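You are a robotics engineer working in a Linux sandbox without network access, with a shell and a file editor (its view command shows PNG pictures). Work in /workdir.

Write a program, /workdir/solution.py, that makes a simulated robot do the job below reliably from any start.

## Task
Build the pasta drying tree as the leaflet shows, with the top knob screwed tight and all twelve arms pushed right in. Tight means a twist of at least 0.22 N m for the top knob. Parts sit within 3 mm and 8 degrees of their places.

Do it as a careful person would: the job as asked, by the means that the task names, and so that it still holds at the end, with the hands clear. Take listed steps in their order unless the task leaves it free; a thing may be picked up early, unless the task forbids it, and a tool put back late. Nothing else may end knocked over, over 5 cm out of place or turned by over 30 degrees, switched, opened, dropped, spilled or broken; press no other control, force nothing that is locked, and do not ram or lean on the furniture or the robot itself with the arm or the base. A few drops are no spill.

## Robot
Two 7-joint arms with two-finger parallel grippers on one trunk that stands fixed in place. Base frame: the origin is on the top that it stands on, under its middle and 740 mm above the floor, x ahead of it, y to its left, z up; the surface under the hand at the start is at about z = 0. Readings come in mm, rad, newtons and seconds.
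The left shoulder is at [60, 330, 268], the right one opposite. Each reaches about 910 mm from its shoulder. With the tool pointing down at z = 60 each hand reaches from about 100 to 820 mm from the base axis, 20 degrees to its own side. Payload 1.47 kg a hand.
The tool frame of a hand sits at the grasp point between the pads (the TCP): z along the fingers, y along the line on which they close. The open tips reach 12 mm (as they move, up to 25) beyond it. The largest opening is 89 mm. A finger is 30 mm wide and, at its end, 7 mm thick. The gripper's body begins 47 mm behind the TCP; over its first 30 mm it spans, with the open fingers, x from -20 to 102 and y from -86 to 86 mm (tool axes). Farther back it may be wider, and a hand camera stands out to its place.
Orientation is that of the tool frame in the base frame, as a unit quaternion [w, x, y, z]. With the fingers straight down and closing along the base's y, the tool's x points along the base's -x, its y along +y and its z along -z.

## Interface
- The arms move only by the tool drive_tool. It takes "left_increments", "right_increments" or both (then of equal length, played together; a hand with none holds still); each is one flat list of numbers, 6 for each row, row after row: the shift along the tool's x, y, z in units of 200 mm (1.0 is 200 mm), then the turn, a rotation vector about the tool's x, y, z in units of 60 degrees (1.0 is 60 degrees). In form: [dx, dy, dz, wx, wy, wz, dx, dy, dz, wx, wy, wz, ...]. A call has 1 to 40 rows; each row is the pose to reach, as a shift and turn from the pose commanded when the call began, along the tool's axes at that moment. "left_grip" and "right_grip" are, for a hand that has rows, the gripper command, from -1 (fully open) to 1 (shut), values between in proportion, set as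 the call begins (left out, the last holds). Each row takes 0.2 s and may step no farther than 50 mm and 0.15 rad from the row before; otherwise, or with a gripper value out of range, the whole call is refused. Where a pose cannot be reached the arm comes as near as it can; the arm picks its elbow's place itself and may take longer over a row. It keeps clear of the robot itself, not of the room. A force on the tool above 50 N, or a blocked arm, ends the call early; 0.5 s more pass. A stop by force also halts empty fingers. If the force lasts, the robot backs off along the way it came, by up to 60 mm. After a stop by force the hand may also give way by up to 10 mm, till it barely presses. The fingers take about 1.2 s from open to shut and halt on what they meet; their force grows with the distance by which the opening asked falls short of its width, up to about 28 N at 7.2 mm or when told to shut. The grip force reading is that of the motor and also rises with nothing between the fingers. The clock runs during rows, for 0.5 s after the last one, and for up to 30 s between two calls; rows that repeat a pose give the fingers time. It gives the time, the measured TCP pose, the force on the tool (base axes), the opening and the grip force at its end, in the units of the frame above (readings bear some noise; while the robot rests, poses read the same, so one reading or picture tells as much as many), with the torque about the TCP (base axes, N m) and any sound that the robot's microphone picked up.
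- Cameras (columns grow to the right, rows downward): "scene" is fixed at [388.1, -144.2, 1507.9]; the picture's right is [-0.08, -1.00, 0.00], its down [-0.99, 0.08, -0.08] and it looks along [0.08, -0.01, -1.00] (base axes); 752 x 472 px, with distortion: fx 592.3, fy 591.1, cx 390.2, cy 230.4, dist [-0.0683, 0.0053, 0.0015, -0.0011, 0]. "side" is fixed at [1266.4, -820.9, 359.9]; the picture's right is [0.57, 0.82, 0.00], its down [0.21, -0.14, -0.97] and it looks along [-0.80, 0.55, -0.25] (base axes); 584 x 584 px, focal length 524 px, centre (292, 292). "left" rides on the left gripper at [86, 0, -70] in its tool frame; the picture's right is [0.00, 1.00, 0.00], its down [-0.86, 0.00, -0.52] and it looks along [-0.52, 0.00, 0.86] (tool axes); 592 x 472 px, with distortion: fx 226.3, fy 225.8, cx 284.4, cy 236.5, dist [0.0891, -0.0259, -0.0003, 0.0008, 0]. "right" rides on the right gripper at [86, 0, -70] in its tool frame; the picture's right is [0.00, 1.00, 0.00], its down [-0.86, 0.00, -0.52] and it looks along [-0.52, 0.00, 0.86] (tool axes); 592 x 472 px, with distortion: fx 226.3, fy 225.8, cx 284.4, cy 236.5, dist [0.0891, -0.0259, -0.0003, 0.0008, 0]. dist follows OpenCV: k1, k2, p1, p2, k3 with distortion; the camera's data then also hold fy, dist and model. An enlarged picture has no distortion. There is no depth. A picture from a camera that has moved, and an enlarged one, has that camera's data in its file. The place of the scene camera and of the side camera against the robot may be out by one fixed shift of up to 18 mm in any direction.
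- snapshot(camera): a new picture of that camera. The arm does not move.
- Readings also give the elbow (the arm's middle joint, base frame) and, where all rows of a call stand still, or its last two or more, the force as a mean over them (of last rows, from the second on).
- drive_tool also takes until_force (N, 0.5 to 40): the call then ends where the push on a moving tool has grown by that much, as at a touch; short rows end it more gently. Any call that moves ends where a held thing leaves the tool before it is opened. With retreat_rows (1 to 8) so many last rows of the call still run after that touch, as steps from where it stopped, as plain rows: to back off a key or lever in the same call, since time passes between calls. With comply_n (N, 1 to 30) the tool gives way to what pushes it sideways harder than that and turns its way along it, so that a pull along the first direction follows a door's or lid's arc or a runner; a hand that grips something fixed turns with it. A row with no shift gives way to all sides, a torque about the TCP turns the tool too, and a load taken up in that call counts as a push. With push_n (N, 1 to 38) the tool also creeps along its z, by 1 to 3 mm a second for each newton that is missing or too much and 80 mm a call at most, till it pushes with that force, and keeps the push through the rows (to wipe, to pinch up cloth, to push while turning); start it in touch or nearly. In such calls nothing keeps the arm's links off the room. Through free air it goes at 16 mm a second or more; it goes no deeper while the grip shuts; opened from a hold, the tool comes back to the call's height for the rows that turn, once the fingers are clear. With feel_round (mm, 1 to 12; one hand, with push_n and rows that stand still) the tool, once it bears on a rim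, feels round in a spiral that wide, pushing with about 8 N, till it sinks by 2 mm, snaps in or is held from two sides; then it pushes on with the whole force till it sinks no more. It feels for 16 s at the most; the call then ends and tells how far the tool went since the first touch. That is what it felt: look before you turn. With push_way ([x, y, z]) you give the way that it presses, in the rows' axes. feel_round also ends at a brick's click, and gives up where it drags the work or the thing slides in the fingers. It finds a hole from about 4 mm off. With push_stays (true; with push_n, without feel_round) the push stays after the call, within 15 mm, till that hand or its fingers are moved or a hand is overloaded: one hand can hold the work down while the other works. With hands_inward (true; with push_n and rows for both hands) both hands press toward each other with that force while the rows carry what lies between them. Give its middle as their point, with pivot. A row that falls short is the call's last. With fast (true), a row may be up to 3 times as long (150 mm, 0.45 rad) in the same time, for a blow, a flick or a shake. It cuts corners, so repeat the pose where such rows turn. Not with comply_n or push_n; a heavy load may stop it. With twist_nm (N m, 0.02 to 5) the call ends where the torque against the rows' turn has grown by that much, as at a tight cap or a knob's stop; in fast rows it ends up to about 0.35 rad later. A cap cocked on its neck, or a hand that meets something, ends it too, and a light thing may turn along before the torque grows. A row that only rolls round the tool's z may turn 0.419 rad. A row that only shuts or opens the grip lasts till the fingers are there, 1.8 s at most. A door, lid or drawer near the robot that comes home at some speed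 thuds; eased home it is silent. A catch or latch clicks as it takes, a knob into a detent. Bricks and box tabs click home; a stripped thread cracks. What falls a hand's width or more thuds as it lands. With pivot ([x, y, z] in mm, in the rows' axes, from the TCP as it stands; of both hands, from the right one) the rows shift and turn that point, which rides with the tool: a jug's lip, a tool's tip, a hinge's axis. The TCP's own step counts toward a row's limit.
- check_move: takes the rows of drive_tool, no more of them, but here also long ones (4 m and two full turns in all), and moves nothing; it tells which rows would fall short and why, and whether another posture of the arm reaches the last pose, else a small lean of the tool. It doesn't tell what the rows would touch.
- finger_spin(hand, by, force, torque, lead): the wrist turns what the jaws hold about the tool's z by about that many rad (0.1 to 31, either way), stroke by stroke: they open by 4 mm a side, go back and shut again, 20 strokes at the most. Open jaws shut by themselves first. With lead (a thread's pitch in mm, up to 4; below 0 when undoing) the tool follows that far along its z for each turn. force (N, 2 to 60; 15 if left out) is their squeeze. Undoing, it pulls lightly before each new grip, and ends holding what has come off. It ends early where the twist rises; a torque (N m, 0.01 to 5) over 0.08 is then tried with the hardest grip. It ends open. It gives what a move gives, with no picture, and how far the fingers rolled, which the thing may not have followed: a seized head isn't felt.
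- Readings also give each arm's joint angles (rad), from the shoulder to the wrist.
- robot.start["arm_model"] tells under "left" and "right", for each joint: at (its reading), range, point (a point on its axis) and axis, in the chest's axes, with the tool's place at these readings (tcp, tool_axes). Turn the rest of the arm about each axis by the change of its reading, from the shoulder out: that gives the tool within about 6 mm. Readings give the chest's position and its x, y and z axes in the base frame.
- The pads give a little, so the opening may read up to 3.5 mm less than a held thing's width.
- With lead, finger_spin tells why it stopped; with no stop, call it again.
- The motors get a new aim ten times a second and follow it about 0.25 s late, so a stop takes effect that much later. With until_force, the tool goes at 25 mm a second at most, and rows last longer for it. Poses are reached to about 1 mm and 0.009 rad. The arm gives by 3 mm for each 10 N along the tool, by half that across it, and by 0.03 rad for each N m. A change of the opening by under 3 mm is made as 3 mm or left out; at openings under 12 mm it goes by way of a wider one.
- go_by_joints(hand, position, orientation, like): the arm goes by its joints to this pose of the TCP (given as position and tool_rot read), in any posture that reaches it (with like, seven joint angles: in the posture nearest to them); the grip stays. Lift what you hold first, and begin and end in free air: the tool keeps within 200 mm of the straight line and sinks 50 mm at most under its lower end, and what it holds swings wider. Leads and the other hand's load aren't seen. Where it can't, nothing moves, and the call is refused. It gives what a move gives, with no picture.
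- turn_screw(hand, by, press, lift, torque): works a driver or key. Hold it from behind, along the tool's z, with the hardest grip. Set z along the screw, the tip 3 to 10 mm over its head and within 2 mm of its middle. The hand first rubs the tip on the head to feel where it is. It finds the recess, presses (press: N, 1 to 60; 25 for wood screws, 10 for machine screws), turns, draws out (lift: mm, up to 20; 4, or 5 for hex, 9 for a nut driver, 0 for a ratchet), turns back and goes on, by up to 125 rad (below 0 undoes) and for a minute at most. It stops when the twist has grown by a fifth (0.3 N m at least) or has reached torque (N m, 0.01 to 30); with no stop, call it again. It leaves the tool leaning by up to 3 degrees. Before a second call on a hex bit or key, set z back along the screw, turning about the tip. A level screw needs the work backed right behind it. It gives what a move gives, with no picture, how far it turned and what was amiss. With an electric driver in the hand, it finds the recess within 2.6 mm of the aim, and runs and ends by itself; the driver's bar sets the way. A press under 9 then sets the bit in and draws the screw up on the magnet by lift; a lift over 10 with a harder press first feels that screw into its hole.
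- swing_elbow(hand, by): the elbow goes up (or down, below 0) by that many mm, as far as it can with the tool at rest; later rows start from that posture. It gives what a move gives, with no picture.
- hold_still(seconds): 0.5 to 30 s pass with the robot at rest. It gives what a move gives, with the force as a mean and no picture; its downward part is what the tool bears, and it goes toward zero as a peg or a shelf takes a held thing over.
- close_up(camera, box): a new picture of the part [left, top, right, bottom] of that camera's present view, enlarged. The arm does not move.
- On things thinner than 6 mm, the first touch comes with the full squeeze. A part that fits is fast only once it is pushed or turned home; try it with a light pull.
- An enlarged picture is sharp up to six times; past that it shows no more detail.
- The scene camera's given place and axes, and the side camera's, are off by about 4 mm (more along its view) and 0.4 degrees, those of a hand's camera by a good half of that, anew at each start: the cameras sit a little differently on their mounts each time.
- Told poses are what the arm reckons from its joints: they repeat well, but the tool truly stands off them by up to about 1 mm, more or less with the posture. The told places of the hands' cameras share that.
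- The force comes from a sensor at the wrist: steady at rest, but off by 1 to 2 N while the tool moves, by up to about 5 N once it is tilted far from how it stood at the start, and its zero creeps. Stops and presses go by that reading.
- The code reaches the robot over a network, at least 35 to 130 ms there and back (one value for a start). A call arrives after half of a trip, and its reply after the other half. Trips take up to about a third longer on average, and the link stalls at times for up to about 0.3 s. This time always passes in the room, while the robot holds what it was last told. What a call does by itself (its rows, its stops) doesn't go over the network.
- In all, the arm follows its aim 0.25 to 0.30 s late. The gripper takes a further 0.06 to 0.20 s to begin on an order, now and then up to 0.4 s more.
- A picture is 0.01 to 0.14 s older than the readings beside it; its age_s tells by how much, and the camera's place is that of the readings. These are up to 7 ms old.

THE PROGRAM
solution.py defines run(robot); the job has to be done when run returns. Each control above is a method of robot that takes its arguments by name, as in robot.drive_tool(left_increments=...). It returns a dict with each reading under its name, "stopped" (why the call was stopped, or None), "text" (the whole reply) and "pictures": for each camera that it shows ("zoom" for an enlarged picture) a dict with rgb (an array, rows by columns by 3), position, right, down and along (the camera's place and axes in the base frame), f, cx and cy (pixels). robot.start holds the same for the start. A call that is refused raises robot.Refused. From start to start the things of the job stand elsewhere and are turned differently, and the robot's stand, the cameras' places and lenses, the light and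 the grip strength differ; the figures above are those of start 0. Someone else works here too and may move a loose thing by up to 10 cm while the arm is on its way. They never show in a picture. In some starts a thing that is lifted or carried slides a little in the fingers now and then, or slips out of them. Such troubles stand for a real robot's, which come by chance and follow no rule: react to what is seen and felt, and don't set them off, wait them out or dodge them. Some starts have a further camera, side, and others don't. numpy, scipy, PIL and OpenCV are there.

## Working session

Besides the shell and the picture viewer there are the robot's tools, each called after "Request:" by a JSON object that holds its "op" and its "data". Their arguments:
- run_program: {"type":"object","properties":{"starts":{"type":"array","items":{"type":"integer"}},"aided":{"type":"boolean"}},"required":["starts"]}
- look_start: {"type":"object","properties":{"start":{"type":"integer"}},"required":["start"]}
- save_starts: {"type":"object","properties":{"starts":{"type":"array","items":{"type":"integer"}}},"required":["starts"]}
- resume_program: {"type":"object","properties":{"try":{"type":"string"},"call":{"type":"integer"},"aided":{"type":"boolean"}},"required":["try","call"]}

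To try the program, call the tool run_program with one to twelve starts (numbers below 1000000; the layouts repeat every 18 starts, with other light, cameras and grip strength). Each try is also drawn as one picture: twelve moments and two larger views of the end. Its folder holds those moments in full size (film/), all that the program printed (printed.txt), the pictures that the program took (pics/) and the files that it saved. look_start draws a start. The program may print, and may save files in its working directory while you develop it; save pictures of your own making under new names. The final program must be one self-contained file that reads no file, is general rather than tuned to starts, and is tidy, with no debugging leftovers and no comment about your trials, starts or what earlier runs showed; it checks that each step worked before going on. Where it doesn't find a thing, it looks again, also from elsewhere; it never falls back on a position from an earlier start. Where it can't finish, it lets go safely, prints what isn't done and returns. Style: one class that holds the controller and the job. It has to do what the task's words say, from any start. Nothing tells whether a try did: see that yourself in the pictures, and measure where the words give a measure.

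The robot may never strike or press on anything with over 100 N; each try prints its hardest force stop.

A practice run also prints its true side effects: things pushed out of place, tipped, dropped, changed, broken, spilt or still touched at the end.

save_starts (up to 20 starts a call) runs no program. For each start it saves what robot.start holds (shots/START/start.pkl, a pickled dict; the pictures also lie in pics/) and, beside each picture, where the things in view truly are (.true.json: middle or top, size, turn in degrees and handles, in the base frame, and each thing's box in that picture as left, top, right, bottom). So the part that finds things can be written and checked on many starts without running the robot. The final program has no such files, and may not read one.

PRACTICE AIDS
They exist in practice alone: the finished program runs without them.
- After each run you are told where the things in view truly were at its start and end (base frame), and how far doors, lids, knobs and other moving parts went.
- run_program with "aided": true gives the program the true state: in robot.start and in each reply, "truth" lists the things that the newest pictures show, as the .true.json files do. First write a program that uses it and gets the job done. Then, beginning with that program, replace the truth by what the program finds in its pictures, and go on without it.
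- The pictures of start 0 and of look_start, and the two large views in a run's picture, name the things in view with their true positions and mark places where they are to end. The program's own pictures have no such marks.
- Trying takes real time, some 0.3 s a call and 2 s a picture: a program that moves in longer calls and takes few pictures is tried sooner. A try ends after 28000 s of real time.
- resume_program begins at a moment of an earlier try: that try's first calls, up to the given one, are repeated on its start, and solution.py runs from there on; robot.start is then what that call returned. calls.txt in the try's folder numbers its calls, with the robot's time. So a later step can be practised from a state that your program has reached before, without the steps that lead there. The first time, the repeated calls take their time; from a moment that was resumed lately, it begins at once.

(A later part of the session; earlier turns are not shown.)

Request:
{"op": "run_program", "data": {"starts": [54,55,56,57,59,61,62,63,64,66,70,71], "aided": true}}

```text
start 54: the program ran to its end; ended at 415 s after 246 calls; force stops 0; side effects: none; picture: runs/027_start54/film.png
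truly, at the start (base frame, mm): marble foot middle [405.0, -214.0, 22.0], turned -43.0 degrees; beech post middle [556.0, -63.0, 30.0], turned 51.0 degrees; noodle wand middle [536.0, -115.0, 21.0], turned 51.0 degrees; beech spacer middle [133.0, -224.0, 10.0], turned 109.0 degrees; cherry hub middle [610.0, -290.0, 14.0], turned -73.0 degrees; drying arm middle [725.0, -387.0, 22.0], turned 160.0 degrees; drying arm middle [713.0, -421.0, 22.0], turned 160.0 degrees; drying arm middle [701.0, -456.0, 22.0], turned 160.0 degrees; drying arm middle [689.0, -490.0, 22.0], turned 160.0 degrees; drying arm middle [677.0, -523.0, 22.0], turned 160.0 degrees; drying arm middle [665.0, -557.0, 22.0], turned 160.0 degrees; walnut hub middle [511.0, -436.0, 14.0], turned -1.0 degrees; drying arm middle [394.0, 163.0, 6.0], turned -10.0 degrees; drying arm middle [328.0, 107.0, 22.0], turned 155.0 degrees; drying arm middle [312.0, 74.0, 22.0], turned 155.0 degrees; drying arm middle [297.0, 41.0, 22.0], turned 155.0 degrees
truly, at the end (base frame, mm): marble foot middle [405.0, -214.0, 22.0], turned -43.0 degrees; beech post middle [405.0, -214.0, 157.0], turned 76.0 degrees; noodle wand middle [423.0, -274.0, 108.0], turned 69.0 degrees; beech spacer middle [406.0, -214.0, 247.0], turned 158.0 degrees; cherry hub middle [405.0, -214.0, 223.0], turned -104.0 degrees; drying arm middle [725.0, -387.0, 22.0], turned 160.0 degrees; drying arm middle [713.0, -421.0, 22.0], turned 160.0 degrees; drying arm middle [701.0, -456.0, 22.0], turned 160.0 degrees; drying arm middle [689.0, -490.0, 22.0], turned 160.0 degrees; drying arm middle [677.0, -523.0, 22.0], turned 160.0 degrees; drying arm middle [665.0, -557.0, 22.0], turned 160.0 degrees; walnut hub middle [405.0, -214.0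, 271.0], turned 16.0 degrees; drying arm middle [394.0, 163.0, 6.0], turned -10.0 degrees; drying arm middle [328.0, 107.0, 22.0], turned 155.0 degrees; drying arm middle [312.0, 74.0, 22.0], turned 155.0 degrees; drying arm middle [297.0, 41.0, 22.0], turned 155.0 degrees
Could not fit the cherry: the right hand did not get hold of the cherry
Could not fit the knob: the right hand found no way
Could not fit the knob: the right hand found no way
Could not fit the knob: the right hand found no way
Could not fit the knob: the right hand found no way
Could not fit the knob: the right hand found no way
Could not fit the knob: the right hand found no way
Could not fit the knob: the right hand found no way
Not done: fit the knob; screw the knob tight; push in 12 arms

start 55: the program ran to its end; ended at 1203 s after 724 calls; force stops 0; side effects: none; picture: runs/027_start55/film.png
truly, at the start (base frame, mm): marble foot middle [229.0, -217.0, 22.0], turned -177.0 degrees; beech post middle [413.0, -304.0, 30.0], turned -4.0 degrees; noodle wand middle [359.0, -318.0, 21.0], turned -4.0 degrees; beech spacer middle [317.0, -45.0, 10.0], turned 163.0 degrees; cherry hub middle [121.0, -450.0, 14.0], turned -153.0 degrees; drying arm middle [465.0, -550.0, 22.0], turned 92.0 degrees; drying arm middle [429.0, -551.0, 22.0], turned 92.0 degrees; drying arm middle [392.0, -552.0, 22.0], turned 92.0 degrees; drying arm middle [356.0, -554.0, 22.0], turned 92.0 degrees; drying arm middle [320.0, -555.0, 22.0], turned 92.0 degrees; drying arm middle [283.0, -513.0, 22.0], turned 92.0 degrees; walnut hub middle [210.0, -658.0, 14.0], turned -162.0 degrees; drying arm middle [477.0, -22.0, 6.0], turned -94.0 degrees; drying arm middle [410.0, 65.0, 22.0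], turned 90.0 degrees; drying arm middle [373.0, 65.0, 22.0], turned 90.0 degrees; drying arm middle [337.0, 65.0, 22.0], turned 90.0 degrees
truly, at the end (base frame, mm): marble foot middle [280.0, -160.0, 22.0], turned 173.0 degrees; beech post middle [280.0, -160.0, 157.0], turned 115.0 degrees; noodle wand middle [231.0, -122.0, 108.0], turned -73.0 degrees; beech spacer middle [280.0, -160.0, 247.0], turned 134.0 degrees; cherry hub middle [280.0, -159.0, 223.0], turned 55.0 degrees; drying arm middle [466.0, -549.0, 22.0], turned 92.0 degrees; drying arm middle [319.0, -238.0, 222.0], turned 117.0 degrees; drying arm middle [393.0, -551.0, 22.0], turned -88.0 degrees; drying arm middle [358.0, -553.0, 22.0], turned 92.0 degrees; drying arm middle [250.0, -700.0, 6.0], turned 23.0 degrees; drying arm middle [283.0, -513.0, 22.0], turned 93.0 degrees; walnut hub middle [280.0, -160.0, 271.0], turned -66.0 degrees; drying arm middle [477.0, -22.0, 6.0], turned -94.0 degrees; drying arm middle [409.0, 65.0, 22.0], turned 90.0 degrees; drying arm middle [459.0, 270.0, 6.0], turned -95.0 degrees; drying arm middle [335.0, 65.0, 22.0], turned 90.0 degrees
Could not push in 12 arms: an arm did not go into its hole
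Could not push in 10 arms: the right hand did not get hold of the arm
Could not push in 10 arms: the hands found no way to the tree
Could not push in 10 arms: the hands found no way to the tree
Could not push in 10 arms: the hands found no way to the tree
Could not push in 10 arms: the hands found no way to the tree
Could not push in 10 arms: the hands found no way to the tree
Could not push in 10 arms: the hands found no way to the tree
Not done: push in 10 arms

start 56: the program ran to its end; ended at 858 s after 579 calls; force stops 0; side effects: none; picture: runs/027_start56/film.png
truly, at the start (base frame, mm): marble foot middle [11.0, -164.0, 22.0], turned 92.0 degrees; beech post middle [266.0, -190.0, 30.0], turned -24.0 degrees; noodle wand middle [211.0, -185.0, 21.0], turned -24.0 degrees; beech spacer middle [-118.0, -41.0, 10.0], turned 116.0 degrees; cherry hub middle [252.0, -416.0, 14.0], turned -83.0 degrees; drying arm middle [312.0, -676.0, 6.0], turned 83.0 degrees; drying arm middle [271.0, -566.0, 22.0], turned 72.0 degrees; drying arm middle [235.0, -555.0, 22.0], turned 72.0 degrees; drying arm middle [201.0, -544.0, 22.0], turned 72.0 degrees; drying arm middle [167.0, -533.0, 22.0], turned 72.0 degrees; drying arm middle [84.0, -493.0, 10.0], turned 141.0 degrees; walnut hub middle [47.0, -593.0, 14.0], turned -88.0 degrees; drying arm middle [316.0, 135.0, 22.0], turned 83.0 degrees; drying arm middle [280.0, 139.0, 22.0], turned 83.0 degrees; drying arm middle [243.0, 144.0, 22.0], turned 83.0 degrees; drying arm middle [208.0, 148.0, 22.0], turned 83.0 degrees
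truly, at the end (base frame, mm): marble foot middle [100.0, -119.0, 22.0], turned 92.0 degrees; beech post middle [100.0, -119.0, 157.0], turned -148.0 degrees; noodle wand middle [131.0, -63.0, 108.0], turned -154.0 degrees; beech spacer middle [-118.0, -41.0, 10.0], turned 116.0 degrees; cherry hub middle [100.0, -119.0, 223.0], turned -148.0 degrees; drying arm middle [312.0, -676.0, 6.0], turned 83.0 degrees; drying arm middle [271.0, -566.0, 22.0], turned 72.0 degrees; drying arm middle [235.0, -555.0, 22.0], turned 72.0 degrees; drying arm middle [201.0, -544.0, 22.0], turned 72.0 degrees; drying arm middle [167.0, -533.0, 22.0], turned 72.0 degrees; drying arm middle [84.0, -493.0, 10.0], turned 141.0 degrees; walnut hub middle [47.0, -593.0, 14.0], turned -88.0 degrees; drying arm middle [316.0, 135.0, 22.0], turned 83.0 degrees; drying arm middle [280.0, 139.0, 22.0], turned 83.0 degrees; drying arm middle [243.0, 144.0, 22.0], turned 83.0 degrees; drying arm middle [208.0, 148.0, 22.0], turned 83.0 degrees
Could not fit the spacer: the spacer is nowhere to be seen
Could not fit the spacer: the spacer is nowhere to be seen
Could not fit the spacer: the spacer is nowhere to be seen
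Could not fit the spacer: the spacer is nowhere to be seen
Could not fit the spacer: the spacer is nowhere to be seen
Could not fit the spacer: the spacer is nowhere to be seen
Could not fit the spacer: the spacer is nowhere to be seen
Not done: fit the spacer; fit the walnut; fit the knob; screw the knob tight; push in 12 arms

start 57: the program did not end by itself; ended at 15 s after 15 calls; force stops 0; side effects: none; picture: runs/027_start57/film.png
truly, at the start (base frame, mm): marble foot middle [367.0, -272.0, 22.0], turned -1.0 degrees; beech post middle [550.0, -91.0, 30.0], turned 34.0 degrees; noodle wand middle [515.0, -135.0, 21.0], turned 34.0 degrees; beech spacer middle [125.0, -25.0, 10.0], turned -156.0 degrees; cherry hub middle [532.0, -390.0, 14.0], turned -140.0 degrees; drying arm middle [833.0, -288.0, 10.0], turned 145.0 degrees; drying arm middle [762.0, -297.0, 22.0], turned 123.0 degrees; drying arm middle [731.0, -317.0, 22.0], turned 123.0 degrees; drying arm middle [701.0, -337.0, 22.0], turned 123.0 degrees; drying arm middle [670.0, -356.0, 22.0], turned 123.0 degrees; drying arm middle [640.0, -376.0, 22.0], turned 123.0 degrees; walnut hub middle [619.0, -522.0, 14.0], turned 2.0 degrees; drying arm middle [406.0, 121.0, 22.0], turned 133.0 degrees; drying arm middle [380.0, 97.0, 22.0], turned 133.0 degrees; drying arm middle [352.0, 72.0, 22.0], turned 133.0 degrees; drying arm middle [326.0, 47.0, 22.0], turned 133.0 degrees
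truly, at the end (base frame, mm): marble foot middle [367.0, -272.0, 22.0], turned -1.0 degrees; beech post middle [550.0, -91.0, 30.0], turned 34.0 degrees; noodle wand middle [515.0, -135.0, 21.0], turned 34.0 degrees; beech spacer middle [125.0, -25.0, 10.0], turned -156.0 degrees; cherry hub middle [532.0, -390.0, 14.0], turned -140.0 degrees; drying arm middle [833.0, -288.0, 10.0], turned 145.0 degrees; drying arm middle [762.0, -297.0, 22.0], turned 123.0 degrees; drying arm middle [731.0, -317.0, 22.0], turned 123.0 degrees; drying arm middle [701.0, -337.0, 22.0], turned 123.0 degrees; drying arm middle [670.0, -356.0, 22.0], turned 123.0 degrees; drying arm middle [640.0, -376.0, 22.0], turned 123.0 degrees; walnut hub middle [619.0, -522.0, 14.0], turned 2.0 degrees; drying arm middle [406.0, 121.0, 22.0], turned 133.0 degrees; drying arm middle [380.0, 97.0, 22.0], turned 133.0 degrees; drying arm middle [352.0, 72.0, 22.0], turned 133.0 degrees; drying arm middle [326.0, 47.0, 22.0], turned 133.0 degrees

start 59: the program ran to its end; ended at 1564 s after 1273 calls; force stops 0; side effects: none; picture: runs/027_start59/film.png
truly, at the start (base frame, mm): marble foot middle [337.0, -345.0, 22.0], turned -139.0 degrees; beech post middle [539.0, -73.0, 30.0], turned 45.0 degrees; noodle wand middle [514.0, -123.0, 21.0], turned 45.0 degrees; beech spacer middle [417.0, -237.0, 10.0], turned -53.0 degrees; cherry hub middle [551.0, -269.0, 14.0], turned 58.0 degrees; drying arm middle [785.0, -296.0, 22.0], turned 135.0 degrees; drying arm middle [760.0, -322.0, 22.0], turned 135.0 degrees; drying arm middle [734.0, -348.0, 22.0], turned 135.0 degrees; drying arm middle [708.0, -374.0, 22.0], turned 135.0 degrees; drying arm middle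 [683.0, -399.0, 22.0], turned 135.0 degrees; drying arm middle [657.0, -425.0, 22.0], turned 135.0 degrees; walnut hub middle [594.0, -567.0, 14.0], turned 34.0 degrees; drying arm middle [326.0, 202.0, 6.0], turned -23.0 degrees; drying arm middle [314.0, 123.0, 22.0], turned 135.0 degrees; drying arm middle [288.0, 97.0, 22.0], turned 135.0 degrees; drying arm middle [263.0, 72.0, 22.0], turned 135.0 degrees
truly, at the end (base frame, mm): marble foot middle [339.0, -141.0, 22.0], turned -25.0 degrees; beech post middle [339.0, -141.0, 157.0], turned -85.0 degrees; noodle wand middle [374.0, -192.0, 108.0], turned 58.0 degrees; beech spacer middle [338.0, -141.0, 247.0], turned 102.0 degrees; cherry hub middle [339.0, -141.0, 223.0], turned -145.0 degrees; drying arm middle [785.0, -299.0, 22.0], turned 135.0 degrees; drying arm middle [759.0, -324.0, 22.0], turned 135.0 degrees; drying arm middle [734.0, -349.0, 22.0], turned 134.0 degrees; drying arm middle [418.0, -178.0, 222.0], turned -25.0 degrees; drying arm middle [266.0, -191.0, 221.0], turned -145.0 degrees; drying arm middle [348.0, -228.0, 221.0], turned -83.0 degrees; walnut hub middle [339.0, -140.0, 271.0], turned 155.0 degrees; drying arm middle [256.0, 245.0, 6.0], turned -23.0 degrees; drying arm middle [329.0, -53.0, 221.0], turned -83.0 degrees; drying arm middle [411.0, -91.0, 221.0], turned -145.0 degrees; drying arm middle [262.0, 71.0, 22.0], turned 135.0 degrees
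Could not push in 12 arms: an arm did not go into its hole
Could not push in 8 arms: two arms are not right in
Could not push in 8 arms: two arms are not right in
Could not push in 8 arms: two arms are not right in
Could not push in 8 arms: two arms are not right in
Could not push in 8 arms: two arms are not right in
Could not push in 8 arms: two arms are not right in
Could not push in 8 arms: two arms are not right in
Not done: push in 8 arms

start 61: the program ran to its end; ended at 470 s after 293 calls; force stops 0; side effects: none; picture: runs/027_start61/film.png
truly, at the start (base frame, mm): marble foot middle [330.0, -315.0, 22.0], turned -53.0 degrees; beech post middle [422.0, -102.0, 30.0], turned 35.0 degrees; noodle wand middle [389.0, -146.0, 21.0], turned 35.0 degrees; beech spacer middle [250.0, -83.0, 10.0], turned -44.0 degrees; cherry hub middle [431.0, -461.0, 14.0], turned 122.0 degrees; drying arm middle [705.0, -369.0, 22.0], turned 118.0 degrees; drying arm middle [674.0, -386.0, 22.0], turned 118.0 degrees; drying arm middle [641.0, -403.0, 22.0], turned 118.0 degrees; drying arm middle [609.0, -420.0, 22.0], turned 118.0 degrees; drying arm middle [577.0, -437.0, 22.0], turned 118.0 degrees; drying arm middle [546.0, -454.0, 22.0], turned 118.0 degrees; walnut hub middle [551.0, -280.0, 14.0], turned 179.0 degrees; drying arm middle [301.0, 127.0, 22.0], turned 124.0 degrees; drying arm middle [271.0, 107.0, 22.0], turned 124.0 degrees; drying arm middle [240.0, 87.0, 22.0], turned 124.0 degrees; drying arm middle [210.0, 67.0, 22.0], turned 124.0 degrees
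truly, at the end (base frame, mm): marble foot middle [330.0, -315.0, 22.0], turned 50.0 degrees; beech post middle [330.0, -315.0, 157.0], turned -13.0 degrees; noodle wand middle [389.0, -294.0, 108.0], turned -107.0 degrees; beech spacer middle [331.0, -314.0, 247.0], turned 4.0 degrees; cherry hub middle [330.0, -315.0, 223.0], turned -132.0 degrees; drying arm middle [705.0, -369.0, 22.0], turned 118.0 degrees; drying arm middle [674.0, -386.0, 22.0], turned 118.0 degrees; drying arm middle [641.0, -403.0, 22.0], turned 118.0 degrees; drying arm middle [609.0, -420.0, 22.0], turned 118.0 degrees; drying arm middle [577.0, -437.0, 22.0], turned 118.0 degrees; drying arm middle [461.0, -390.0, 6.0], turned 74.0 degrees; walnut hub middle [330.0, -315.0, 271.0], turned 167.0 degrees; drying arm middle [300.0, 126.0, 22.0], turned 123.0 degrees; drying arm middle [270.0, 106.0, 22.0], turned 123.0 degrees; drying arm middle [223.0, -92.0, 6.0], turned -149.0 degrees; drying arm middle [209.0, 66.0, 22.0], turned 123.0 degrees
Could not push in 12 arms: the hands found no way to the tree
Could not push in 12 arms: the hands found no way to the tree
Could not push in 12 arms: the hands found no way to the tree
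Could not push in 12 arms: the hands found no way to the tree
Could not push in 12 arms: the hands found no way to the tree
Could not push in 12 arms: the hands found no way to the tree
Could not push in 12 arms: the hands found no way to the tree
Not done: push in 12 arms

start 62: the program did not end by itself; ended at 41 s after 31 calls; force stops 0; side effects: none; picture: runs/027_start62/film.png
truly, at the start (base frame, mm): marble foot middle [392.0, -229.0, 22.0], turned -63.0 degrees; beech post middle [588.0, -121.0, 30.0], turned 43.0 degrees; noodle wand middle [561.0, -170.0, 21.0], turned 43.0 degrees; beech spacer middle [47.0, -62.0, 10.0], turned 146.0 degrees; cherry hub middle [597.0, -575.0, 14.0], turned -81.0 degrees; drying arm middle [803.0, -308.0, 6.0], turned -53.0 degrees; drying arm middle [715.0, -316.0, 22.0], turned 137.0 degrees; drying arm middle [690.0, -343.0, 22.0], turned 137.0 degrees; drying arm middle [665.0, -369.0, 22.0], turned 137.0 degrees; drying arm middle [641.0, -396.0, 22.0], turned 137.0 degrees; drying arm middle [616.0, -422.0, 22.0], turned 137.0 degrees; walnut hub middle [496.0, -499.0, 14.0], turned -101.0 degrees; drying arm middle [346.0, 164.0, 22.0], turned 137.0 degrees; drying arm middle [380.0, 43.0, 6.0], turned -131.0 degrees; drying arm middle [295.0, 111.0, 22.0], turned 137.0 degrees; drying arm middle [271.0, 85.0, 22.0], turned 137.0 degrees
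truly, at the end (base frame, mm): marble foot middle [392.0, -229.0, 22.0], turned -63.0 degrees; beech post middle [588.0, -121.0, 30.0], turned 43.0 degrees; noodle wand middle [561.0, -170.0, 21.0], turned 43.0 degrees; beech spacer middle [47.0, -62.0, 10.0], turned 146.0 degrees; cherry hub middle [597.0, -575.0, 14.0], turned -81.0 degrees; drying arm middle [803.0, -308.0, 6.0], turned -53.0 degrees; drying arm middle [715.0, -316.0, 22.0], turned 137.0 degrees; drying arm middle [690.0, -343.0, 22.0], turned 137.0 degrees; drying arm middle [665.0, -369.0, 22.0], turned 137.0 degrees; drying arm middle [641.0, -396.0, 22.0], turned 137.0 degrees; drying arm middle [616.0, -422.0, 22.0], turned 137.0 degrees; walnut hub middle [496.0, -499.0, 14.0], turned -101.0 degrees; drying arm middle [346.0, 164.0, 22.0], turned 137.0 degrees; drying arm middle [380.0, 43.0, 6.0], turned -131.0 degrees; drying arm middle [295.0, 111.0, 22.0], turned 137.0 degrees; drying arm middle [271.0, 85.0, 22.0], turned 137.0 degrees

start 63: the program ran to its end; ended at 1822 s after 1334 calls; force stops 0; side effects: none; picture: runs/027_start63/film.png
truly, at the start (base frame, mm): marble foot middle [57.0, -164.0, 22.0], turned -6.0 degrees; beech post middle [344.0, -23.0, 30.0], turned -7.0 degrees; noodle wand middle [290.0, -34.0, 21.0], turned -7.0 degrees; beech spacer middle [194.0, 60.0, 10.0], turned -119.0 degrees; cherry hub middle [204.0, -85.0, 14.0], turned -8.0 degrees; drying arm middle [407.0, -488.0, 22.0], turned 73.0 degrees; drying arm middle [373.0, -477.0, 22.0], turned 73.0 degrees; drying arm middle [337.0, -466.0, 22.0], turned 73.0 degrees; drying arm middle [303.0, -456.0, 22.0], turned 73.0 degrees; drying arm middle [269.0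, -445.0, 22.0], turned 73.0 degrees; drying arm middle [171.0, -408.0, 6.0], turned -102.0 degrees; walnut hub middle [279.0, -244.0, 14.0], turned -54.0 degrees; drying arm middle [438.0, 228.0, 6.0], turned 101.0 degrees; drying arm middle [360.0, 215.0, 22.0], turned 90.0 degrees; drying arm middle [323.0, 215.0, 22.0], turned 90.0 degrees; drying arm middle [287.0, 215.0, 22.0], turned 90.0 degrees
truly, at the end (base frame, mm): marble foot middle [340.0, -279.0, 22.0], turned 155.0 degrees; beech post middle [340.0, -279.0, 157.0], turned -85.0 degrees; noodle wand middle [305.0, -228.0, 108.0], turned -123.0 degrees; beech spacer middle [339.0, -278.0, 247.0], turned -26.0 degrees; cherry hub middle [341.0, -279.0, 223.0], turned -145.0 degrees; drying arm middle [420.0, -317.0, 222.0], turned 155.0 degrees; drying arm middle [369.0, -477.0, 22.0], turned 72.0 degrees; drying arm middle [268.0, -329.0, 221.0], turned 35.0 degrees; drying arm middle [300.0, -455.0, 22.0], turned 72.0 degrees; drying arm middle [350.0, -367.0, 221.0], turned 96.0 degrees; drying arm middle [171.0, -408.0, 6.0], turned -102.0 degrees; walnut hub middle [340.0, -279.0, 271.0], turned -26.0 degrees; drying arm middle [215.0, 216.0, 22.0], turned 90.0 degrees; drying arm middle [332.0, -192.0, 221.0], turned 96.0 degrees; drying arm middle [261.0, -241.0, 220.0], turned -26.0 degrees; drying arm middle [400.0, -495.0, 22.0], turned 72.0 degrees
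Could not look for the parts: the right hand found no way
Could not look for the parts: the right hand found no way
Could not look for the parts: the right hand found no way
Could not push in 8 arms: an arm did not go into its hole
Could not push in 8 arms: an arm did not go into its hole
Could not push in 6 arms: an arm did not go into its hole
Could not push in 6 arms: an arm did not go into its hole
Could not push in 6 arms: the right hand did not get hold of the arm
Could not push in 6 arms: the right hand did not get hold of the arm
Could not push in 6 arms: the right hand did not get hold of the arm
Could not push in 6 arms: the right hand did not get hold of the arm
Could not push in 6 arms: the right hand did not get hold of the arm
Not done: push in 6 arms

start 64: the program ran to its end; ended at 720 s after 442 calls; force stops 0; side effects: none; picture: runs/027_start64/film.png
truly, at the start (base frame, mm): marble foot middle [350.0, -289.0, 22.0], turned -84.0 degrees; beech post middle [506.0, -84.0, 30.0], turned 38.0 degrees; noodle wand middle [474.0, -131.0, 21.0], turned 38.0 degrees; beech spacer middle [334.0, -72.0, 10.0], turned -93.0 degrees; cherry hub middle [538.0, -467.0, 14.0], turned 168.0 degrees; drying arm middle [817.0, -322.0, 6.0], turned 133.0 degrees; drying arm middle [706.0, -316.0, 22.0], turned 130.0 degrees; drying arm middle [678.0, -339.0, 22.0], turned 130.0 degrees; drying arm middle [650.0, -363.0, 22.0], turned 130.0 degrees; drying arm middle [623.0, -386.0, 22.0], turned 130.0 degrees; drying arm middle [595.0, -409.0, 22.0], turned 130.0 degrees; walnut hub middle [503.0, -571.0, 14.0], turned 98.0 degrees; drying arm middle [249.0, 182.0, 22.0], turned 151.0 degrees; drying arm middle [232.0, 151.0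, 22.0], turned 151.0 degrees; drying arm middle [214.0, 118.0, 22.0], turned 151.0 degrees; drying arm middle [197.0, 87.0, 22.0], turned 151.0 degrees
truly, at the end (base frame, mm): marble foot middle [347.0, -288.0, 22.0], turned -77.0 degrees; beech post middle [347.0, -288.0, 157.0], turned 103.0 degrees; noodle wand middle [330.0, -347.0, 108.0], turned 127.0 degrees; beech spacer middle [348.0, -287.0, 247.0], turned -172.0 degrees; cherry hub middle [348.0, -288.0, 223.0], turned -138.0 degrees; drying arm middle [817.0, -322.0, 6.0], turned 133.0 degrees; drying arm middle [706.0, -316.0, 22.0], turned 130.0 degrees; drying arm middle [678.0, -340.0, 22.0], turned 130.0 degrees; drying arm middle [366.0, -374.0, 222.0], turned -78.0 degrees; drying arm middle [622.0, -386.0, 22.0], turned 130.0 degrees; drying arm middle [214.0, 120.0, 22.0], turned 151.0 degrees; walnut hub middle [348.0, -288.0, 271.0], turned 101.0 degrees; drying arm middle [249.0, 183.0, 22.0], turned 151.0 degrees; drying arm middle [329.0, -202.0, 223.0], turned -78.0 degrees; drying arm middle [322.0, 0.0, 6.0], turned -131.0 degrees; drying arm middle [197.0, 88.0, 22.0], turned 151.0 degrees
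Could not push in 10 arms: the hands found no way to the tree
Could not push in 10 arms: the hands found no way to the tree
Could not push in 10 arms: the hands found no way to the tree
Could not push in 10 arms: the hands found no way to the tree
Could not push in 10 arms: the hands found no way to the tree
Could not push in 10 arms: the hands found no way to the tree
Could not push in 10 arms: the hands found no way to the tree
Not done: push in 10 arms

start 66: the program ran to its end; ended at 177 s after 117 calls; force stops 0; side effects: none; picture: runs/027_start66/film.png
truly, at the start (base frame, mm): marble foot middle [353.0, -303.0, 22.0], turned -66.0 degrees; beech post middle [551.0, -92.0, 30.0], turned 39.0 degrees; noodle wand middle [521.0, -139.0, 21.0], turned 39.0 degrees; beech spacer middle [402.0, -65.0, 10.0], turned -24.0 degrees; cherry hub middle [525.0, -379.0, 14.0], turned -145.0 degrees; drying arm middle [805.0, -262.0, 6.0], turned 131.0 degrees; drying arm middle [760.0, -372.0, 22.0], turned 134.0 degrees; drying arm middle [733.0, -398.0, 22.0], turned 134.0 degrees; drying arm middle [707.0, -423.0, 22.0], turned 134.0 degrees; drying arm middle [682.0, -448.0, 22.0], turned 134.0 degrees; drying arm middle [656.0, -473.0, 22.0], turned 134.0 degrees; walnut hub middle [584.0, -522.0, 14.0], turned -37.0 degrees; drying arm middle [259.0, 68.0, 22.0], turned 135.0 degrees; drying arm middle [233.0, 43.0, 22.0], turned 135.0 degrees; drying arm middle [207.0, 17.0, 22.0], turned 135.0 degrees; drying arm middle [181.0, -8.0, 22.0], turned 135.0 degrees
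truly, at the end (base frame, mm): marble foot middle [420.0, -219.0, 22.0], turned -65.0 degrees; beech post middle [420.0, -219.0, 157.0], turned 115.0 degrees; noodle wand middle [520.0, -139.0, 21.0], turned 39.0 degrees; beech spacer middle [402.0, -65.0, 10.0], turned -24.0 degrees; cherry hub middle [525.0, -379.0, 14.0], turned -145.0 degrees; drying arm middle [805.0, -262.0, 6.0], turned 131.0 degrees; drying arm middle [760.0, -372.0, 22.0], turned 134.0 degrees; drying arm middle [733.0, -398.0, 22.0], turned 134.0 degrees; drying arm middle [707.0, -423.0, 22.0], turned 134.0 degrees; drying arm middle [682.0, -448.0, 22.0], turned 134.0 degrees; drying arm middle [656.0, -473.0, 22.0], turned 134.0 degrees; walnut hub middle [584.0, -522.0, 14.0], turned -37.0 degrees; drying arm middle [259.0, 68.0, 22.0], turned 135.0 degrees; drying arm middle [233.0, 43.0, 22.0], turned 135.0 degrees; drying arm middle [207.0, 17.0, 22.0], turned 135.0 degrees; drying arm middle [181.0, -8.0, 22.0], turned 135.0 degrees
Could not fit the wand: the wand is out of reach
Could not fit the wand: the wand is out of reach
Could not fit the wand: the wand is out of reach
Could not fit the wand: the wand is out of reach
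Could not fit the wand: the wand is out of reach
Could not fit the wand: the wand is out of reach
Could not fit the wand: the wand is out of reach
Not done: fit the wand; fit the cherry; fit the spacer; fit the walnut; fit the knob; screw the knob tight; push in 12 arms

start 70: the program ran to its end; ended at 878 s after 574 calls; force stops 0; side effects: none; picture: runs/027_start70/film.png
truly, at the start (base frame, mm): marble foot middle [331.0, -283.0, 22.0], turned -75.0 degrees; beech post middle [492.0, -56.0, 30.0], turned 39.0 degrees; noodle wand middle [462.0, -103.0, 21.0], turned 39.0 degrees; beech spacer middle [66.0, -93.0, 10.0], turned 148.0 degrees; cherry hub middle [536.0, -237.0, 14.0], turned 91.0 degrees; drying arm middle [745.0, -407.0, 22.0], turned 143.0 degrees; drying arm middle [724.0, -436.0, 22.0], turned 143.0 degrees; drying arm middle [701.0, -465.0, 22.0], turned 143.0 degrees; drying arm middle [679.0, -494.0, 22.0], turned 143.0 degrees; drying arm middle [658.0, -523.0, 22.0], turned 143.0 degrees; drying arm middle [636.0, -551.0, 22.0], turned 143.0 degrees; walnut hub middle [503.0, -348.0, 14.0], turned -47.0 degrees; drying arm middle [296.0, 155.0, 22.0], turned 132.0 degrees; drying arm middle [269.0, 131.0, 22.0], turned 132.0 degrees; drying arm middle [241.0, 106.0, 22.0], turned 132.0 degrees; drying arm middle [214.0, 82.0, 22.0], turned 132.0 degrees
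truly, at the end (base frame, mm): marble foot middle [331.0, -283.0, 22.0], turned -75.0 degrees; beech post middle [331.0, -283.0, 157.0], turned 103.0 degrees; noodle wand middle [316.0, -343.0, 108.0], turned 128.0 degrees; beech spacer middle [332.0, -283.0, 247.0], turned -107.0 degrees; cherry hub middle [331.0, -283.0, 223.0], turned 44.0 degrees; drying arm middle [744.0, -409.0, 22.0], turned 143.0 degrees; drying arm middle [723.0, -437.0, 22.0], turned 143.0 degrees; drying arm middle [700.0, -467.0, 22.0], turned 143.0 degrees; drying arm middle [679.0, -495.0, 22.0], turned 143.0 degrees; drying arm middle [491.0, -310.0, 6.0], turned 87.0 degrees; drying arm middle [352.0, -368.0, 222.0], turned -76.0 degrees; walnut hub middle [331.0, -283.0, 271.0], turned -77.0 degrees; drying arm middle [159.0, -159.0, 6.0], turned -81.0 degrees; drying arm middle [269.0, 130.0, 22.0], turned 131.0 degrees; drying arm middle [242.0, 106.0, 22.0], turned 131.0 degrees; drying arm middle [215.0, 82.0, 22.0], turned 131.0 degrees
Could not fit the wand: the wand is nowhere to be seen
Could not fit the wand: the wand is not where it was
Could not fit the cherry: the cherry is not in the right hand as it should be
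Could not push in 10 arms: the hands found no way to the tree
Could not push in 10 arms: the hands found no way to the tree
Could not push in 10 arms: the hands found no way to the tree
Could not push in 10 arms: the hands found no way to the tree
Could not push in 10 arms: the hands found no way to the tree
Could not push in 10 arms: the hands found no way to the tree
Could not push in 10 arms: the hands found no way to the tree
Not done: push in 10 arms

start 71: the program ran to its end; ended at 1568 s after 1145 calls; force stops 0; side effects: none; picture: runs/027_start71/film.png
truly, at the start (base frame, mm): marble foot middle [155.0, -202.0, 22.0], turned -52.0 degrees; beech post middle [438.0, -64.0, 30.0], turned 57.0 degrees; noodle wand middle [424.0, -118.0, 21.0], turned 57.0 degrees; beech spacer middle [99.0, 1.0, 10.0], turned -131.0 degrees; cherry hub middle [354.0, -269.0, 14.0], turned -122.0 degrees; drying arm middle [626.0, -233.0, 22.0], turned 166.0 degrees; drying arm middle [618.0, -268.0, 22.0], turned 166.0 degrees; drying arm middle [609.0, -304.0, 22.0], turned 166.0 degrees; drying arm middle [601.0, -339.0, 22.0], turned 166.0 degrees; drying arm middle [592.0, -374.0, 22.0], turned 166.0 degrees; drying arm middle [456.0, -388.0, 6.0], turned 138.0 degrees; walnut hub middle [426.0, -493.0, 14.0], turned -173.0 degrees; drying arm middle [262.0, 225.0, 6.0], turned -51.0 degrees; drying arm middle [172.0, 208.0, 22.0], turned 133.0 degrees; drying arm middle [144.0, 183.0, 22.0], turned 133.0 degrees; drying arm middle [118.0, 159.0, 22.0], turned 133.0 degrees
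truly, at the end (base frame, mm): marble foot middle [377.0, -240.0, 22.0], turned 44.0 degrees; beech post middle [377.0, -240.0, 157.0], turned -139.0 degrees; noodle wand middle [437.0, -225.0, 108.0], turned -175.0 degrees; beech spacer middle [377.0, -240.0, 247.0], turned -61.0 degrees; cherry hub middle [377.0, -240.0, 223.0], turned -79.0 degrees; drying arm middle [626.0, -234.0, 22.0], turned 166.0 degrees; drying arm middle [433.0, -309.0, 269.0], turned 129.0 degrees; drying arm middle [394.0, -327.0, 223.0], turned 101.0 degrees; drying arm middle [445.0, -184.0, 221.0], turned -140.0 degrees; drying arm middle [460.0, -271.0, 222.0], turned -21.0 degrees; drying arm middle [456.0, -388.0, 6.0], turned 138.0 degrees; walnut hub middle [377.0, -240.0, 271.0], turned -19.0 degrees; drying arm middle [464.0, -223.0, 271.0], turned 11.0 degrees; drying arm middle [295.0, -209.0, 221.0], turned -21.0 degrees; drying arm middle [310.0, -298.0, 221.0], turned 41.0 degrees; drying arm middle [361.0, -154.0, 221.0], turned -79.0 degrees
Could not fit the spacer: the right hand did not get hold of the spacer
Could not push in 4 arms: there is no arm for the right hand
Could not push in 4 arms: there is no arm for the right hand
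Could not push in 4 arms: there is no arm for the right hand
Could not push in 4 arms: there is no arm for the right hand
Could not push in 2 arms: the arm is not where it was
Could not push in 2 arms: there is no arm for the left hand
Could not push in 2 arms: there is no arm for the left hand
Could not push in 2 arms: there is no arm for the left hand
Could not push in 2 arms: there is no arm for the left hand
Could not push in 2 arms: there is no arm for the left hand
Could not push in 2 arms: there is no arm for the left hand
Not done: push in 2 arms
```

```bash
cd /workdir; cat tmp/un.sh tmp/lp.sh; bash tmp/un.sh; ls runs | tail -14; for s in 57 62; do echo == $s; tail -20 runs/027_start$s/printed.txt; cat runs/027_start$s/log.txt | cut -c1-250; tail -3 runs/027_start$s/calls.txt | cut -c1-300; done
```

```text
#!/bin/bash
# unpack dumps of all runs
cd /workdir/runs; for z in */dump.zip; do [ -f "$z" ] && python3 -c "
import zipfile,sys,os
zipfile.ZipFile('$z').extractall(os.path.dirname('$z')); os.remove('$z')"; done; true
#!/bin/bash
# lp.sh run from to : log with compact press rows, between call numbers
awk -v a=$2 -v b=$3 '($1+0>=a && $1+0<=b) || (/^[A-Z]/ && n>=a && n<=b) {print} $1+0>0{n=$1}' /workdir/runs/$1/log.txt | awk '{gsub(/\[ */,"["); gsub(/  +/," "); print}' | awk -F'[][]' '{if ($1 ~ /^[0-9]+ [0-9]+ -?[0-9]+ $/) print $1, $2, "|", $6; else print}' | cut -c1-${4:-190}
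025_start40
026_start40
027_start54
027_start55
027_start56
027_start57
027_start59
027_start61
027_start62
027_start63
027_start64
027_start66
027_start70
027_start71
== 57
0 0 == look for the parts cpu 1 real 0
2 2 calibrate left [ 0.88 -2.1   0.27] [1.]
3 2 calibrate right [ 0.28  2.14 -4.69] [1.]
9 6 glance [ 490. -280.    0.] right 0.77
13 13.2 s snapshot
14 14.9 s drive_tool
15 15.0 s snapshot
== 62
0 0 == look for the parts cpu 0 real 0
2 2 calibrate left [ 0.62  0.1  -1.23] [1.]
3 2 calibrate right [-0.38  1.45  1.61] [1.]
9 6 glance [ 490. -290.    0.] right 0.96
15 13   found [('foot', 0.93), ('post', 0.81), ('walnut', 0.81), ('wand', 0.79), ('arm', 0.95), ('arm', 0.91), ('arm', 0.9), ('arm', 0.89), ('arm', 0.88)]
15 13 glance [160. 100.   0.] left 0.83
21 25   found [('arm', 0.84), ('arm', 0.93), ('arm', 0.82), ('arm', 0.91), ('arm', 0.86), ('knob', 1.0)]
21 25 glance [-90. -40.   0.] left 2.21
27 34   found [('spacer', 0.81), ('knob', 0.9)]
27 34 glance [ 700. -600.    0.] right 1.47
29 38.8 s snapshot
30 41.2 s drive_tool
31 41.2 s snapshot
```

```bash
cd /workdir; free -m; dmesg 2>/dev/null | grep -i -E "oom|killed" | tail -5; cat /sys/fs/cgroup/memory.max /sys/fs/cgroup/memory.events 2>/dev/null; ls -la runs/027_start57 | head -20; for s in 54 55 56 59 61 63 64 66 70 71; do tail -1 runs/027_start$s/log.txt; done
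```

```text
               total        used        free      shared  buff/cache   available
Mem:            3984         362        2420          13        1442        3621
Swap:              0           0           0
total 2064
drwxr-xr-x  4 agent agent    4096 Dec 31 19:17 .
drwxr-xr-x 60 agent agent    4096 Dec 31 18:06 ..
-rw-r--r--  1 agent agent     286 Jan  1  1970 calls.txt
-rw-r--r--  1 agent agent  652232 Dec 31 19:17 ck0000.pkl
drwxr-xr-x  2 agent agent    4096 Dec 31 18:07 film
-rw-r--r--  1 agent agent 1320089 Jan  1  1970 film.png
-rw-r--r--  1 agent agent     170 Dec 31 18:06 log.txt
drwxr-xr-x  2 agent agent    4096 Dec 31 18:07 pics
-rw-r--r--  1 agent agent       0 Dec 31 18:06 printed.txt
-rw-r--r--  1 agent agent  107202 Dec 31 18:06 solution.py
246 415 end cpu 103 real 691
719 1203 end cpu 178 real 1999
579 856 end cpu 235 real 1273
1266 1564 end cpu 65 real 3203
291 470 end cpu 24 real 853
1326 1822 end cpu 126 real 3744
440 720 end cpu 69 real 1295
116 177 end cpu 48 real 347
572 878 end cpu 111 real 1451
1143 1568 end cpu 131 real 2961
```

```bash
cd /workdir; cat > tmp/lg.sh <<'EOF'
#!/bin/bash
# lg.sh run from to [width]: log without press rows
bash /workdir/tmp/lp.sh $1 $2 $3 ${4:-200} | grep -v -E "^[0-9]+ [0-9]+ +-?[0-9]+ +[-0-9]"
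EOF
bash tmp/lg.sh 027_start61 0 400
```

```text
0 0 == look for the parts cpu 1 real 0
2 2 calibrate left [1.01 0.94 -2.62] [1.]
3 2 calibrate right [0.88 1.93 3.62] [0.99]
9 6 glance [470. -320. 0.] right 1.02
16 14 found [('foot', 1.0), ('post', 0.83), ('cherry', 0.79), ('walnut', 0.97), ('wand', 0.9), ('arm', 1.0), ('arm', 1.0), ('arm', 0.99), ('arm', 0.95), ('arm', 0.91), ('arm', 0.88), ('arm', 0.75), ('
16 14 glance [200. 10. 0.] right 0.98
24 28 found [('post', 0.74), ('wand', 0.94), ('arm', 0.98), ('arm', 0.98), ('arm', 0.94), ('arm', 0.95), ('arm', 0.9), ('arm', 0.88), ('spacer', 0.85), ('knob', 1.0)]
24 28 loose [('arm', [149.0, 28.0, 22.0], 0.98), ('arm', [179.0, 48.0, 22.0], 0.98), ('arm', [210.0, 68.0, 22.0], 0.94), ('arm', [239.0, 88.0, 22.0], 0.94), ('arm', [270.0, 109.0, 22.0], 0.89), ('arm'
24 28 == stand the foot cpu 15 real 95
24 28 site [330.98 -313.46 0. ] inf 0.0 [inf inf inf inf inf inf inf inf 11.9 inf 11.2 inf inf inf inf]
24 28 site [380. -320. 0.] inf 2.62 [inf inf inf inf inf inf inf inf 7.3 2.2 3.1 inf inf inf inf]
24 28 site [420. -320. 0.] inf 2.72 [inf inf inf inf inf inf inf inf 5.9 3.1 inf inf inf inf inf]
24 28 site [320. -280. 0.] inf 2.59 [inf inf inf inf inf inf inf inf 4.8 5.9 4.5 inf inf inf inf]
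24 28 site [340. -360. 0.] inf 2.62 [inf inf inf inf inf inf inf inf inf inf inf inf inf inf inf]
24 28 site [300. -240. 0.] inf 2.7 [inf inf inf inf 8. inf 4.9 4.2 5.2 6.3 inf inf inf inf inf]
24 28 site [300. -340. 0.] inf 2.6 [inf inf inf inf inf inf inf inf inf inf inf inf inf inf inf]
24 28 site [380. -360. 0.] inf 3.67 [inf inf inf inf inf inf inf inf inf 6.8 5.8 inf inf inf inf]
24 28 == fit the post cpu 17 real 98
24 28 fetch post [('left', 4.0), ('right', 1.8)]
29 40 measure post [422.52 -101.04 30.2 ] [125.22 0. ] [0.9, 0.45, 0.68, 0.52] (0.91, 29.9, 0.0) True
32 47 take right post [-0.42 -0.8 -0.22] 28.1
39 56 hold right post 0.9 0.89 [0.32 0.09 -0.5 0.38 -0.31 0.21] tip [-0.13 -0.15 -0.03] 
39 56 locate right [2.14 -1.17 -0.78] [0. 0. 0.57] [0.81 0.9 ]
43 61 ! drive_tool stopped in row 3 (right hand): the force on the tool changed by as much as was asked
43 61 seat post 0.1 25.1 [1.1 2.1 -3.4]
47 67 ! drive_tool stopped in row 12 (right hand): the force on the tool changed by as much as was asked
47 67 seat post -24.09 0.91 [0.9 2.3 -1.6]
52 72 stands post [-0.03 -0.04 -0.06] [0.02 0.09 0.03] [0.82]
52 72 == fit the wand cpu 18 real 154
52 72 fetch wand [('left', inf), ('right', 3.1)]
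58 80 measure wand [388.87 -146.02 20.5 ] [125.24 0. ] [0.91, 0.52, 0.86, 0.51] (0.92, 21.4, 1.6) True
61 86 take right wand [0.18 -0.09 -0.37] 9.9
69 96 hold right wand 1.0 1.0 [1.33 0.08 -0.72 0.02 -0.69 0. ] tip [0.44 0.05 0.03] 
69 96 locate right [-0.14 0.42 0.42] [0. 0. -0.] [1. 1.]
73 103 ! drive_tool stopped in row 17 (right hand): the force on the tool changed by as much as was asked
73 103 seat wand -26.45 -0.45 [0.3 1.2 1.9]
78 108 stands wand [1.7 4.17 -0.41] [0.95 -0.67 0. ] [0.86]
78 108 == fit the cherry cpu 19 real 204
78 108 fetch cherry [('right', 4.0)]
82 113 measure cherry [430.55 -461.28 14. ] [-14.53 0. ] [0.79] False True
85 119 take right cherry [0.13 -0.11 0.4 ] 58.0
92 127 hold right cherry 0.82 0.84 [0.07 0.24 -0.4 0.12 -0.03 6.99] tip [0.06 0.15 -0.4 ] SLID
92 127 locate right [-0.25 0.15 -0.09] [0.19 -0.11 0.61] [0.85 0.84]
96 134 ! drive_tool stopped in row 11 (right hand): the force on the tool changed by as much as was asked
96 134 seat cherry -12.61 66.39 [0.3 0.1 0.1]
100 140 seat cherry -78.31 0.69 [0.1 0.3 0. ]
102 143 == fit the spacer cpu 20 real 256
102 143 fetch spacer [('left', inf), ('right', 4.5)]
112 155 measure spacer [249.82 -83.29 10. ] [-0.23 0. ] [0.97] False True
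115 162 take right spacer [-0.29 0.11 -0.5 ] 31.7
123 172 hold right spacer 0.96 0.96 [0.4 0.19 -0.65 -0.03 -0.03 -0. ] tip [0.39 0.21 -0.65] SLID
123 172 locate right [-0.24 0.02 0.01] [-0.17 0.36 -0.05] [0.93 0.96]
127 180 seat spacer -56.25 0.75 [-0.2 0.5 4.6]
129 184 == fit the walnut cpu 21 real 310
129 184 fetch walnut [('right', 4.4)]
134 190 measure walnut [550.55 -280.33 14. ] [28.4 0. ] [0.95] False True
137 196 take right walnut [0.21 -0.48 -0.4 ] 58.0
144 204 hold right walnut 0.96 0.96 [0.31 0.22 -0.41 0.08 -0.08 -0.15] tip [0.27 0.18 -0.41] SLID
144 204 locate right [-0.08 0.23 -0.06] [0.49 0.07 -0.07] [0.93 0.96]
148 212 ! drive_tool stopped in row 17 (right hand): the force on the tool changed by as much as was asked
148 212 seat walnut -36.23 0.77 [0.4 0.3 0.9]
150 215 == fit the knob cpu 21 real 355
150 215 fetch knob [('left', inf), ('right', 4.7)]
158 225 measure knob [135.12 -95.23 15.15] [-0.23 0. ] [0.96] False True
161 232 take right knob [-0.21 0.36 0.1 ] 35.6
172 244 hold right knob 0.97 0.94 [0.34 0.07 -0.71 0.06 0.18 -0. ] tip [0.45 0.03 -0.71] 
172 244 locate right [0.09 0.4 0.28] [0.41 -0.25 -0. ] [0.88 0.97]
176 250 ! drive_tool stopped in row 4 (right hand): the force on the tool changed by as much as was asked
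176 250 seat knob -0.93 0.57 [0.5 0.5 0.6]
184 270 thread [0. -0.4 -1.7] [331.4 -315.2 328.5] [-0.85 -0.92 0.55 2.34 0.43 1.63 1.77]
185 270 == screw the knob tight cpu 22 real 472
191 284 stroke [331.3 -315.5 325.6] [-0.77 -0.87 0.51 2.35 0.39 1.6 1.62] [-0.1 0.6 -0.1] 0.01 35.1 True
197 298 stroke [330.7 -314.9 324.9] [-0.76 -0.87 0.51 2.35 0.39 1.59 1.61] [0.2 0.4 -0.1] 0.0 35.6 True
203 312 stroke [330.8 -315.3 324.1] [-0.77 -0.88 0.51 2.36 0.39 1.59 1.61] [0. 0.6 -0.3] 0.0 35.6 True
209 326 stroke [331. -316.2 323.8] [-0.76 -0.87 0.51 2.35 0.38 1.59 1.61] [-0.2 0.6 0. ] 0.02 35.6 True
215 341 stroke [331.3 -315.8 322.5] [-0.77 -0.87 0.52 2.35 0.38 1.59 1.61] [-0.4 0.5 -0.1] 0.02 35.6 True
221 357 stroke [331. -315.2 322.3] [-0.75 -0.87 0.5 2.36 0.38 1.58 1.61] [0. 0.5 3.1] 0.03 35.6 True
227 372 stroke [330.9 -313.7 320.8] [-0.76 -0.87 0.52 2.36 0.39 1.59 1.61] [0.3 0.1 0.1] 0.02 35.6 True
233 386 stroke [330.5 -314.1 320.2] [-0.74 -0.87 0.51 2.36 0.38 1.58 1.61] [0.2 0.5 0.4] 0.01 35.6 True
239 399 ! drive_tool stopped in row 28 (right hand): the torque grew by the amount asked
239 399 stroke [330.9 -314.4 319.7] [-0.72 -0.85 0.5 2.36 0.36 1.57 1.51] [0.1 0.4 0.2] -0.01 35.6 False
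247 408 twists [0.07 0.19 0.21 0.23 0.27 0.3 ] [0. 1. 7.5] [330.8 -314.2 319.8]
249 411 == push in 12 arms cpu 23 real 767
249 411 ease [50. 50. 50. 50. 50. 50. 50. 50. 50. 50. 11.2 50. 50. 50. 50. ]
249 411 pair 1 -52 50.0
249 411 fetch_arm left left [239.38 88.02 22. ] [2.6, 2.4, 2.3, 2.3, 2.4, 2.4]
254 417 measure arm [239.94 87.5 22. ] [123.33 0. ] [0.93, 0.49] (0.94, 22.0, 0.9) True
257 424 take left arm [-0.21 0.13 -1.51] 12.0
259 426 fetch_arm right right [548.02 -456.34 6. ] [13.0, 13.4, 13.8, 14.3]
264 431 measure arm [545.26 -453.61 21.26] [117.89 -0.29] [0.88, 0.52, 1.0] (1.0, 21.3, -0.3) True
264 431 fetch_arm right right [545.26 -453.61 21.26] [0.7]
268 435 measure arm [545.53 -453.77 22. ] [117.91 0. ] [1.0, 0.55] (1.0, 22.0, -0.0) True
270 440 ! drive_tool stopped in row 14 (right hand): the force on the tool changed by as much as was asked
272 443 take right arm [0.53 -0.43 -2.23] 12.0
274 445 face 1 0.0 inf
Could not push in 12 arms: the hands found no way to the tree
274 445 == push in 12 arms cpu 23 real 817
274 445 pair 1 -52 50.0
274 445 face 1 0.0 inf
Could not push in 12 arms: the hands found no way to the tree
274 445 == push in 12 arms cpu 23 real 817
274 445 pair 1 -52 50.0
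274 445 face 1 0.0 inf
Could not push in 12 arms: the hands found no way to the tree
274 445 == push in 12 arms cpu 24 real 817
274 445 pair 1 -52 50.0
274 445 face 1 0.0 inf
Could not push in 12 arms: the hands found no way to the tree
274 445 == push in 12 arms cpu 24 real 817
274 445 pair 1 -52 50.0
274 445 face 1 0.0 inf
Could not push in 12 arms: the hands found no way to the tree
274 445 == push in 12 arms cpu 24 real 817
274 445 pair 1 -52 50.0
274 445 face 1 0.0 inf
Could not push in 12 arms: the hands found no way to the tree
274 445 == push in 12 arms cpu 24 real 817
274 445 pair 1 -52 50.0
274 445 face 1 0.0 inf
Could not push in 12 arms: the hands found no way to the tree
278 450 hold left arm 0.64 0.7 [0.61 0.04 1.19 -0.77 -1.41 -0. ] tip [-0.93 0.88 3.15] SLID
280 453 ! drive_tool stopped in row 6 (left hand): the force on the tool changed by as much as was asked
286 462 hold right arm 0.82 0.82 [0.12 0.12 -0.71 -0.11 -0.15 0. ] tip [-0.05 0.24 -0.5 ] 
288 465 ! drive_tool stopped in row 6 (right hand): the force on the tool changed by as much as was asked
Not done: push in 12 arms
291 470 end cpu 24 real 853
```

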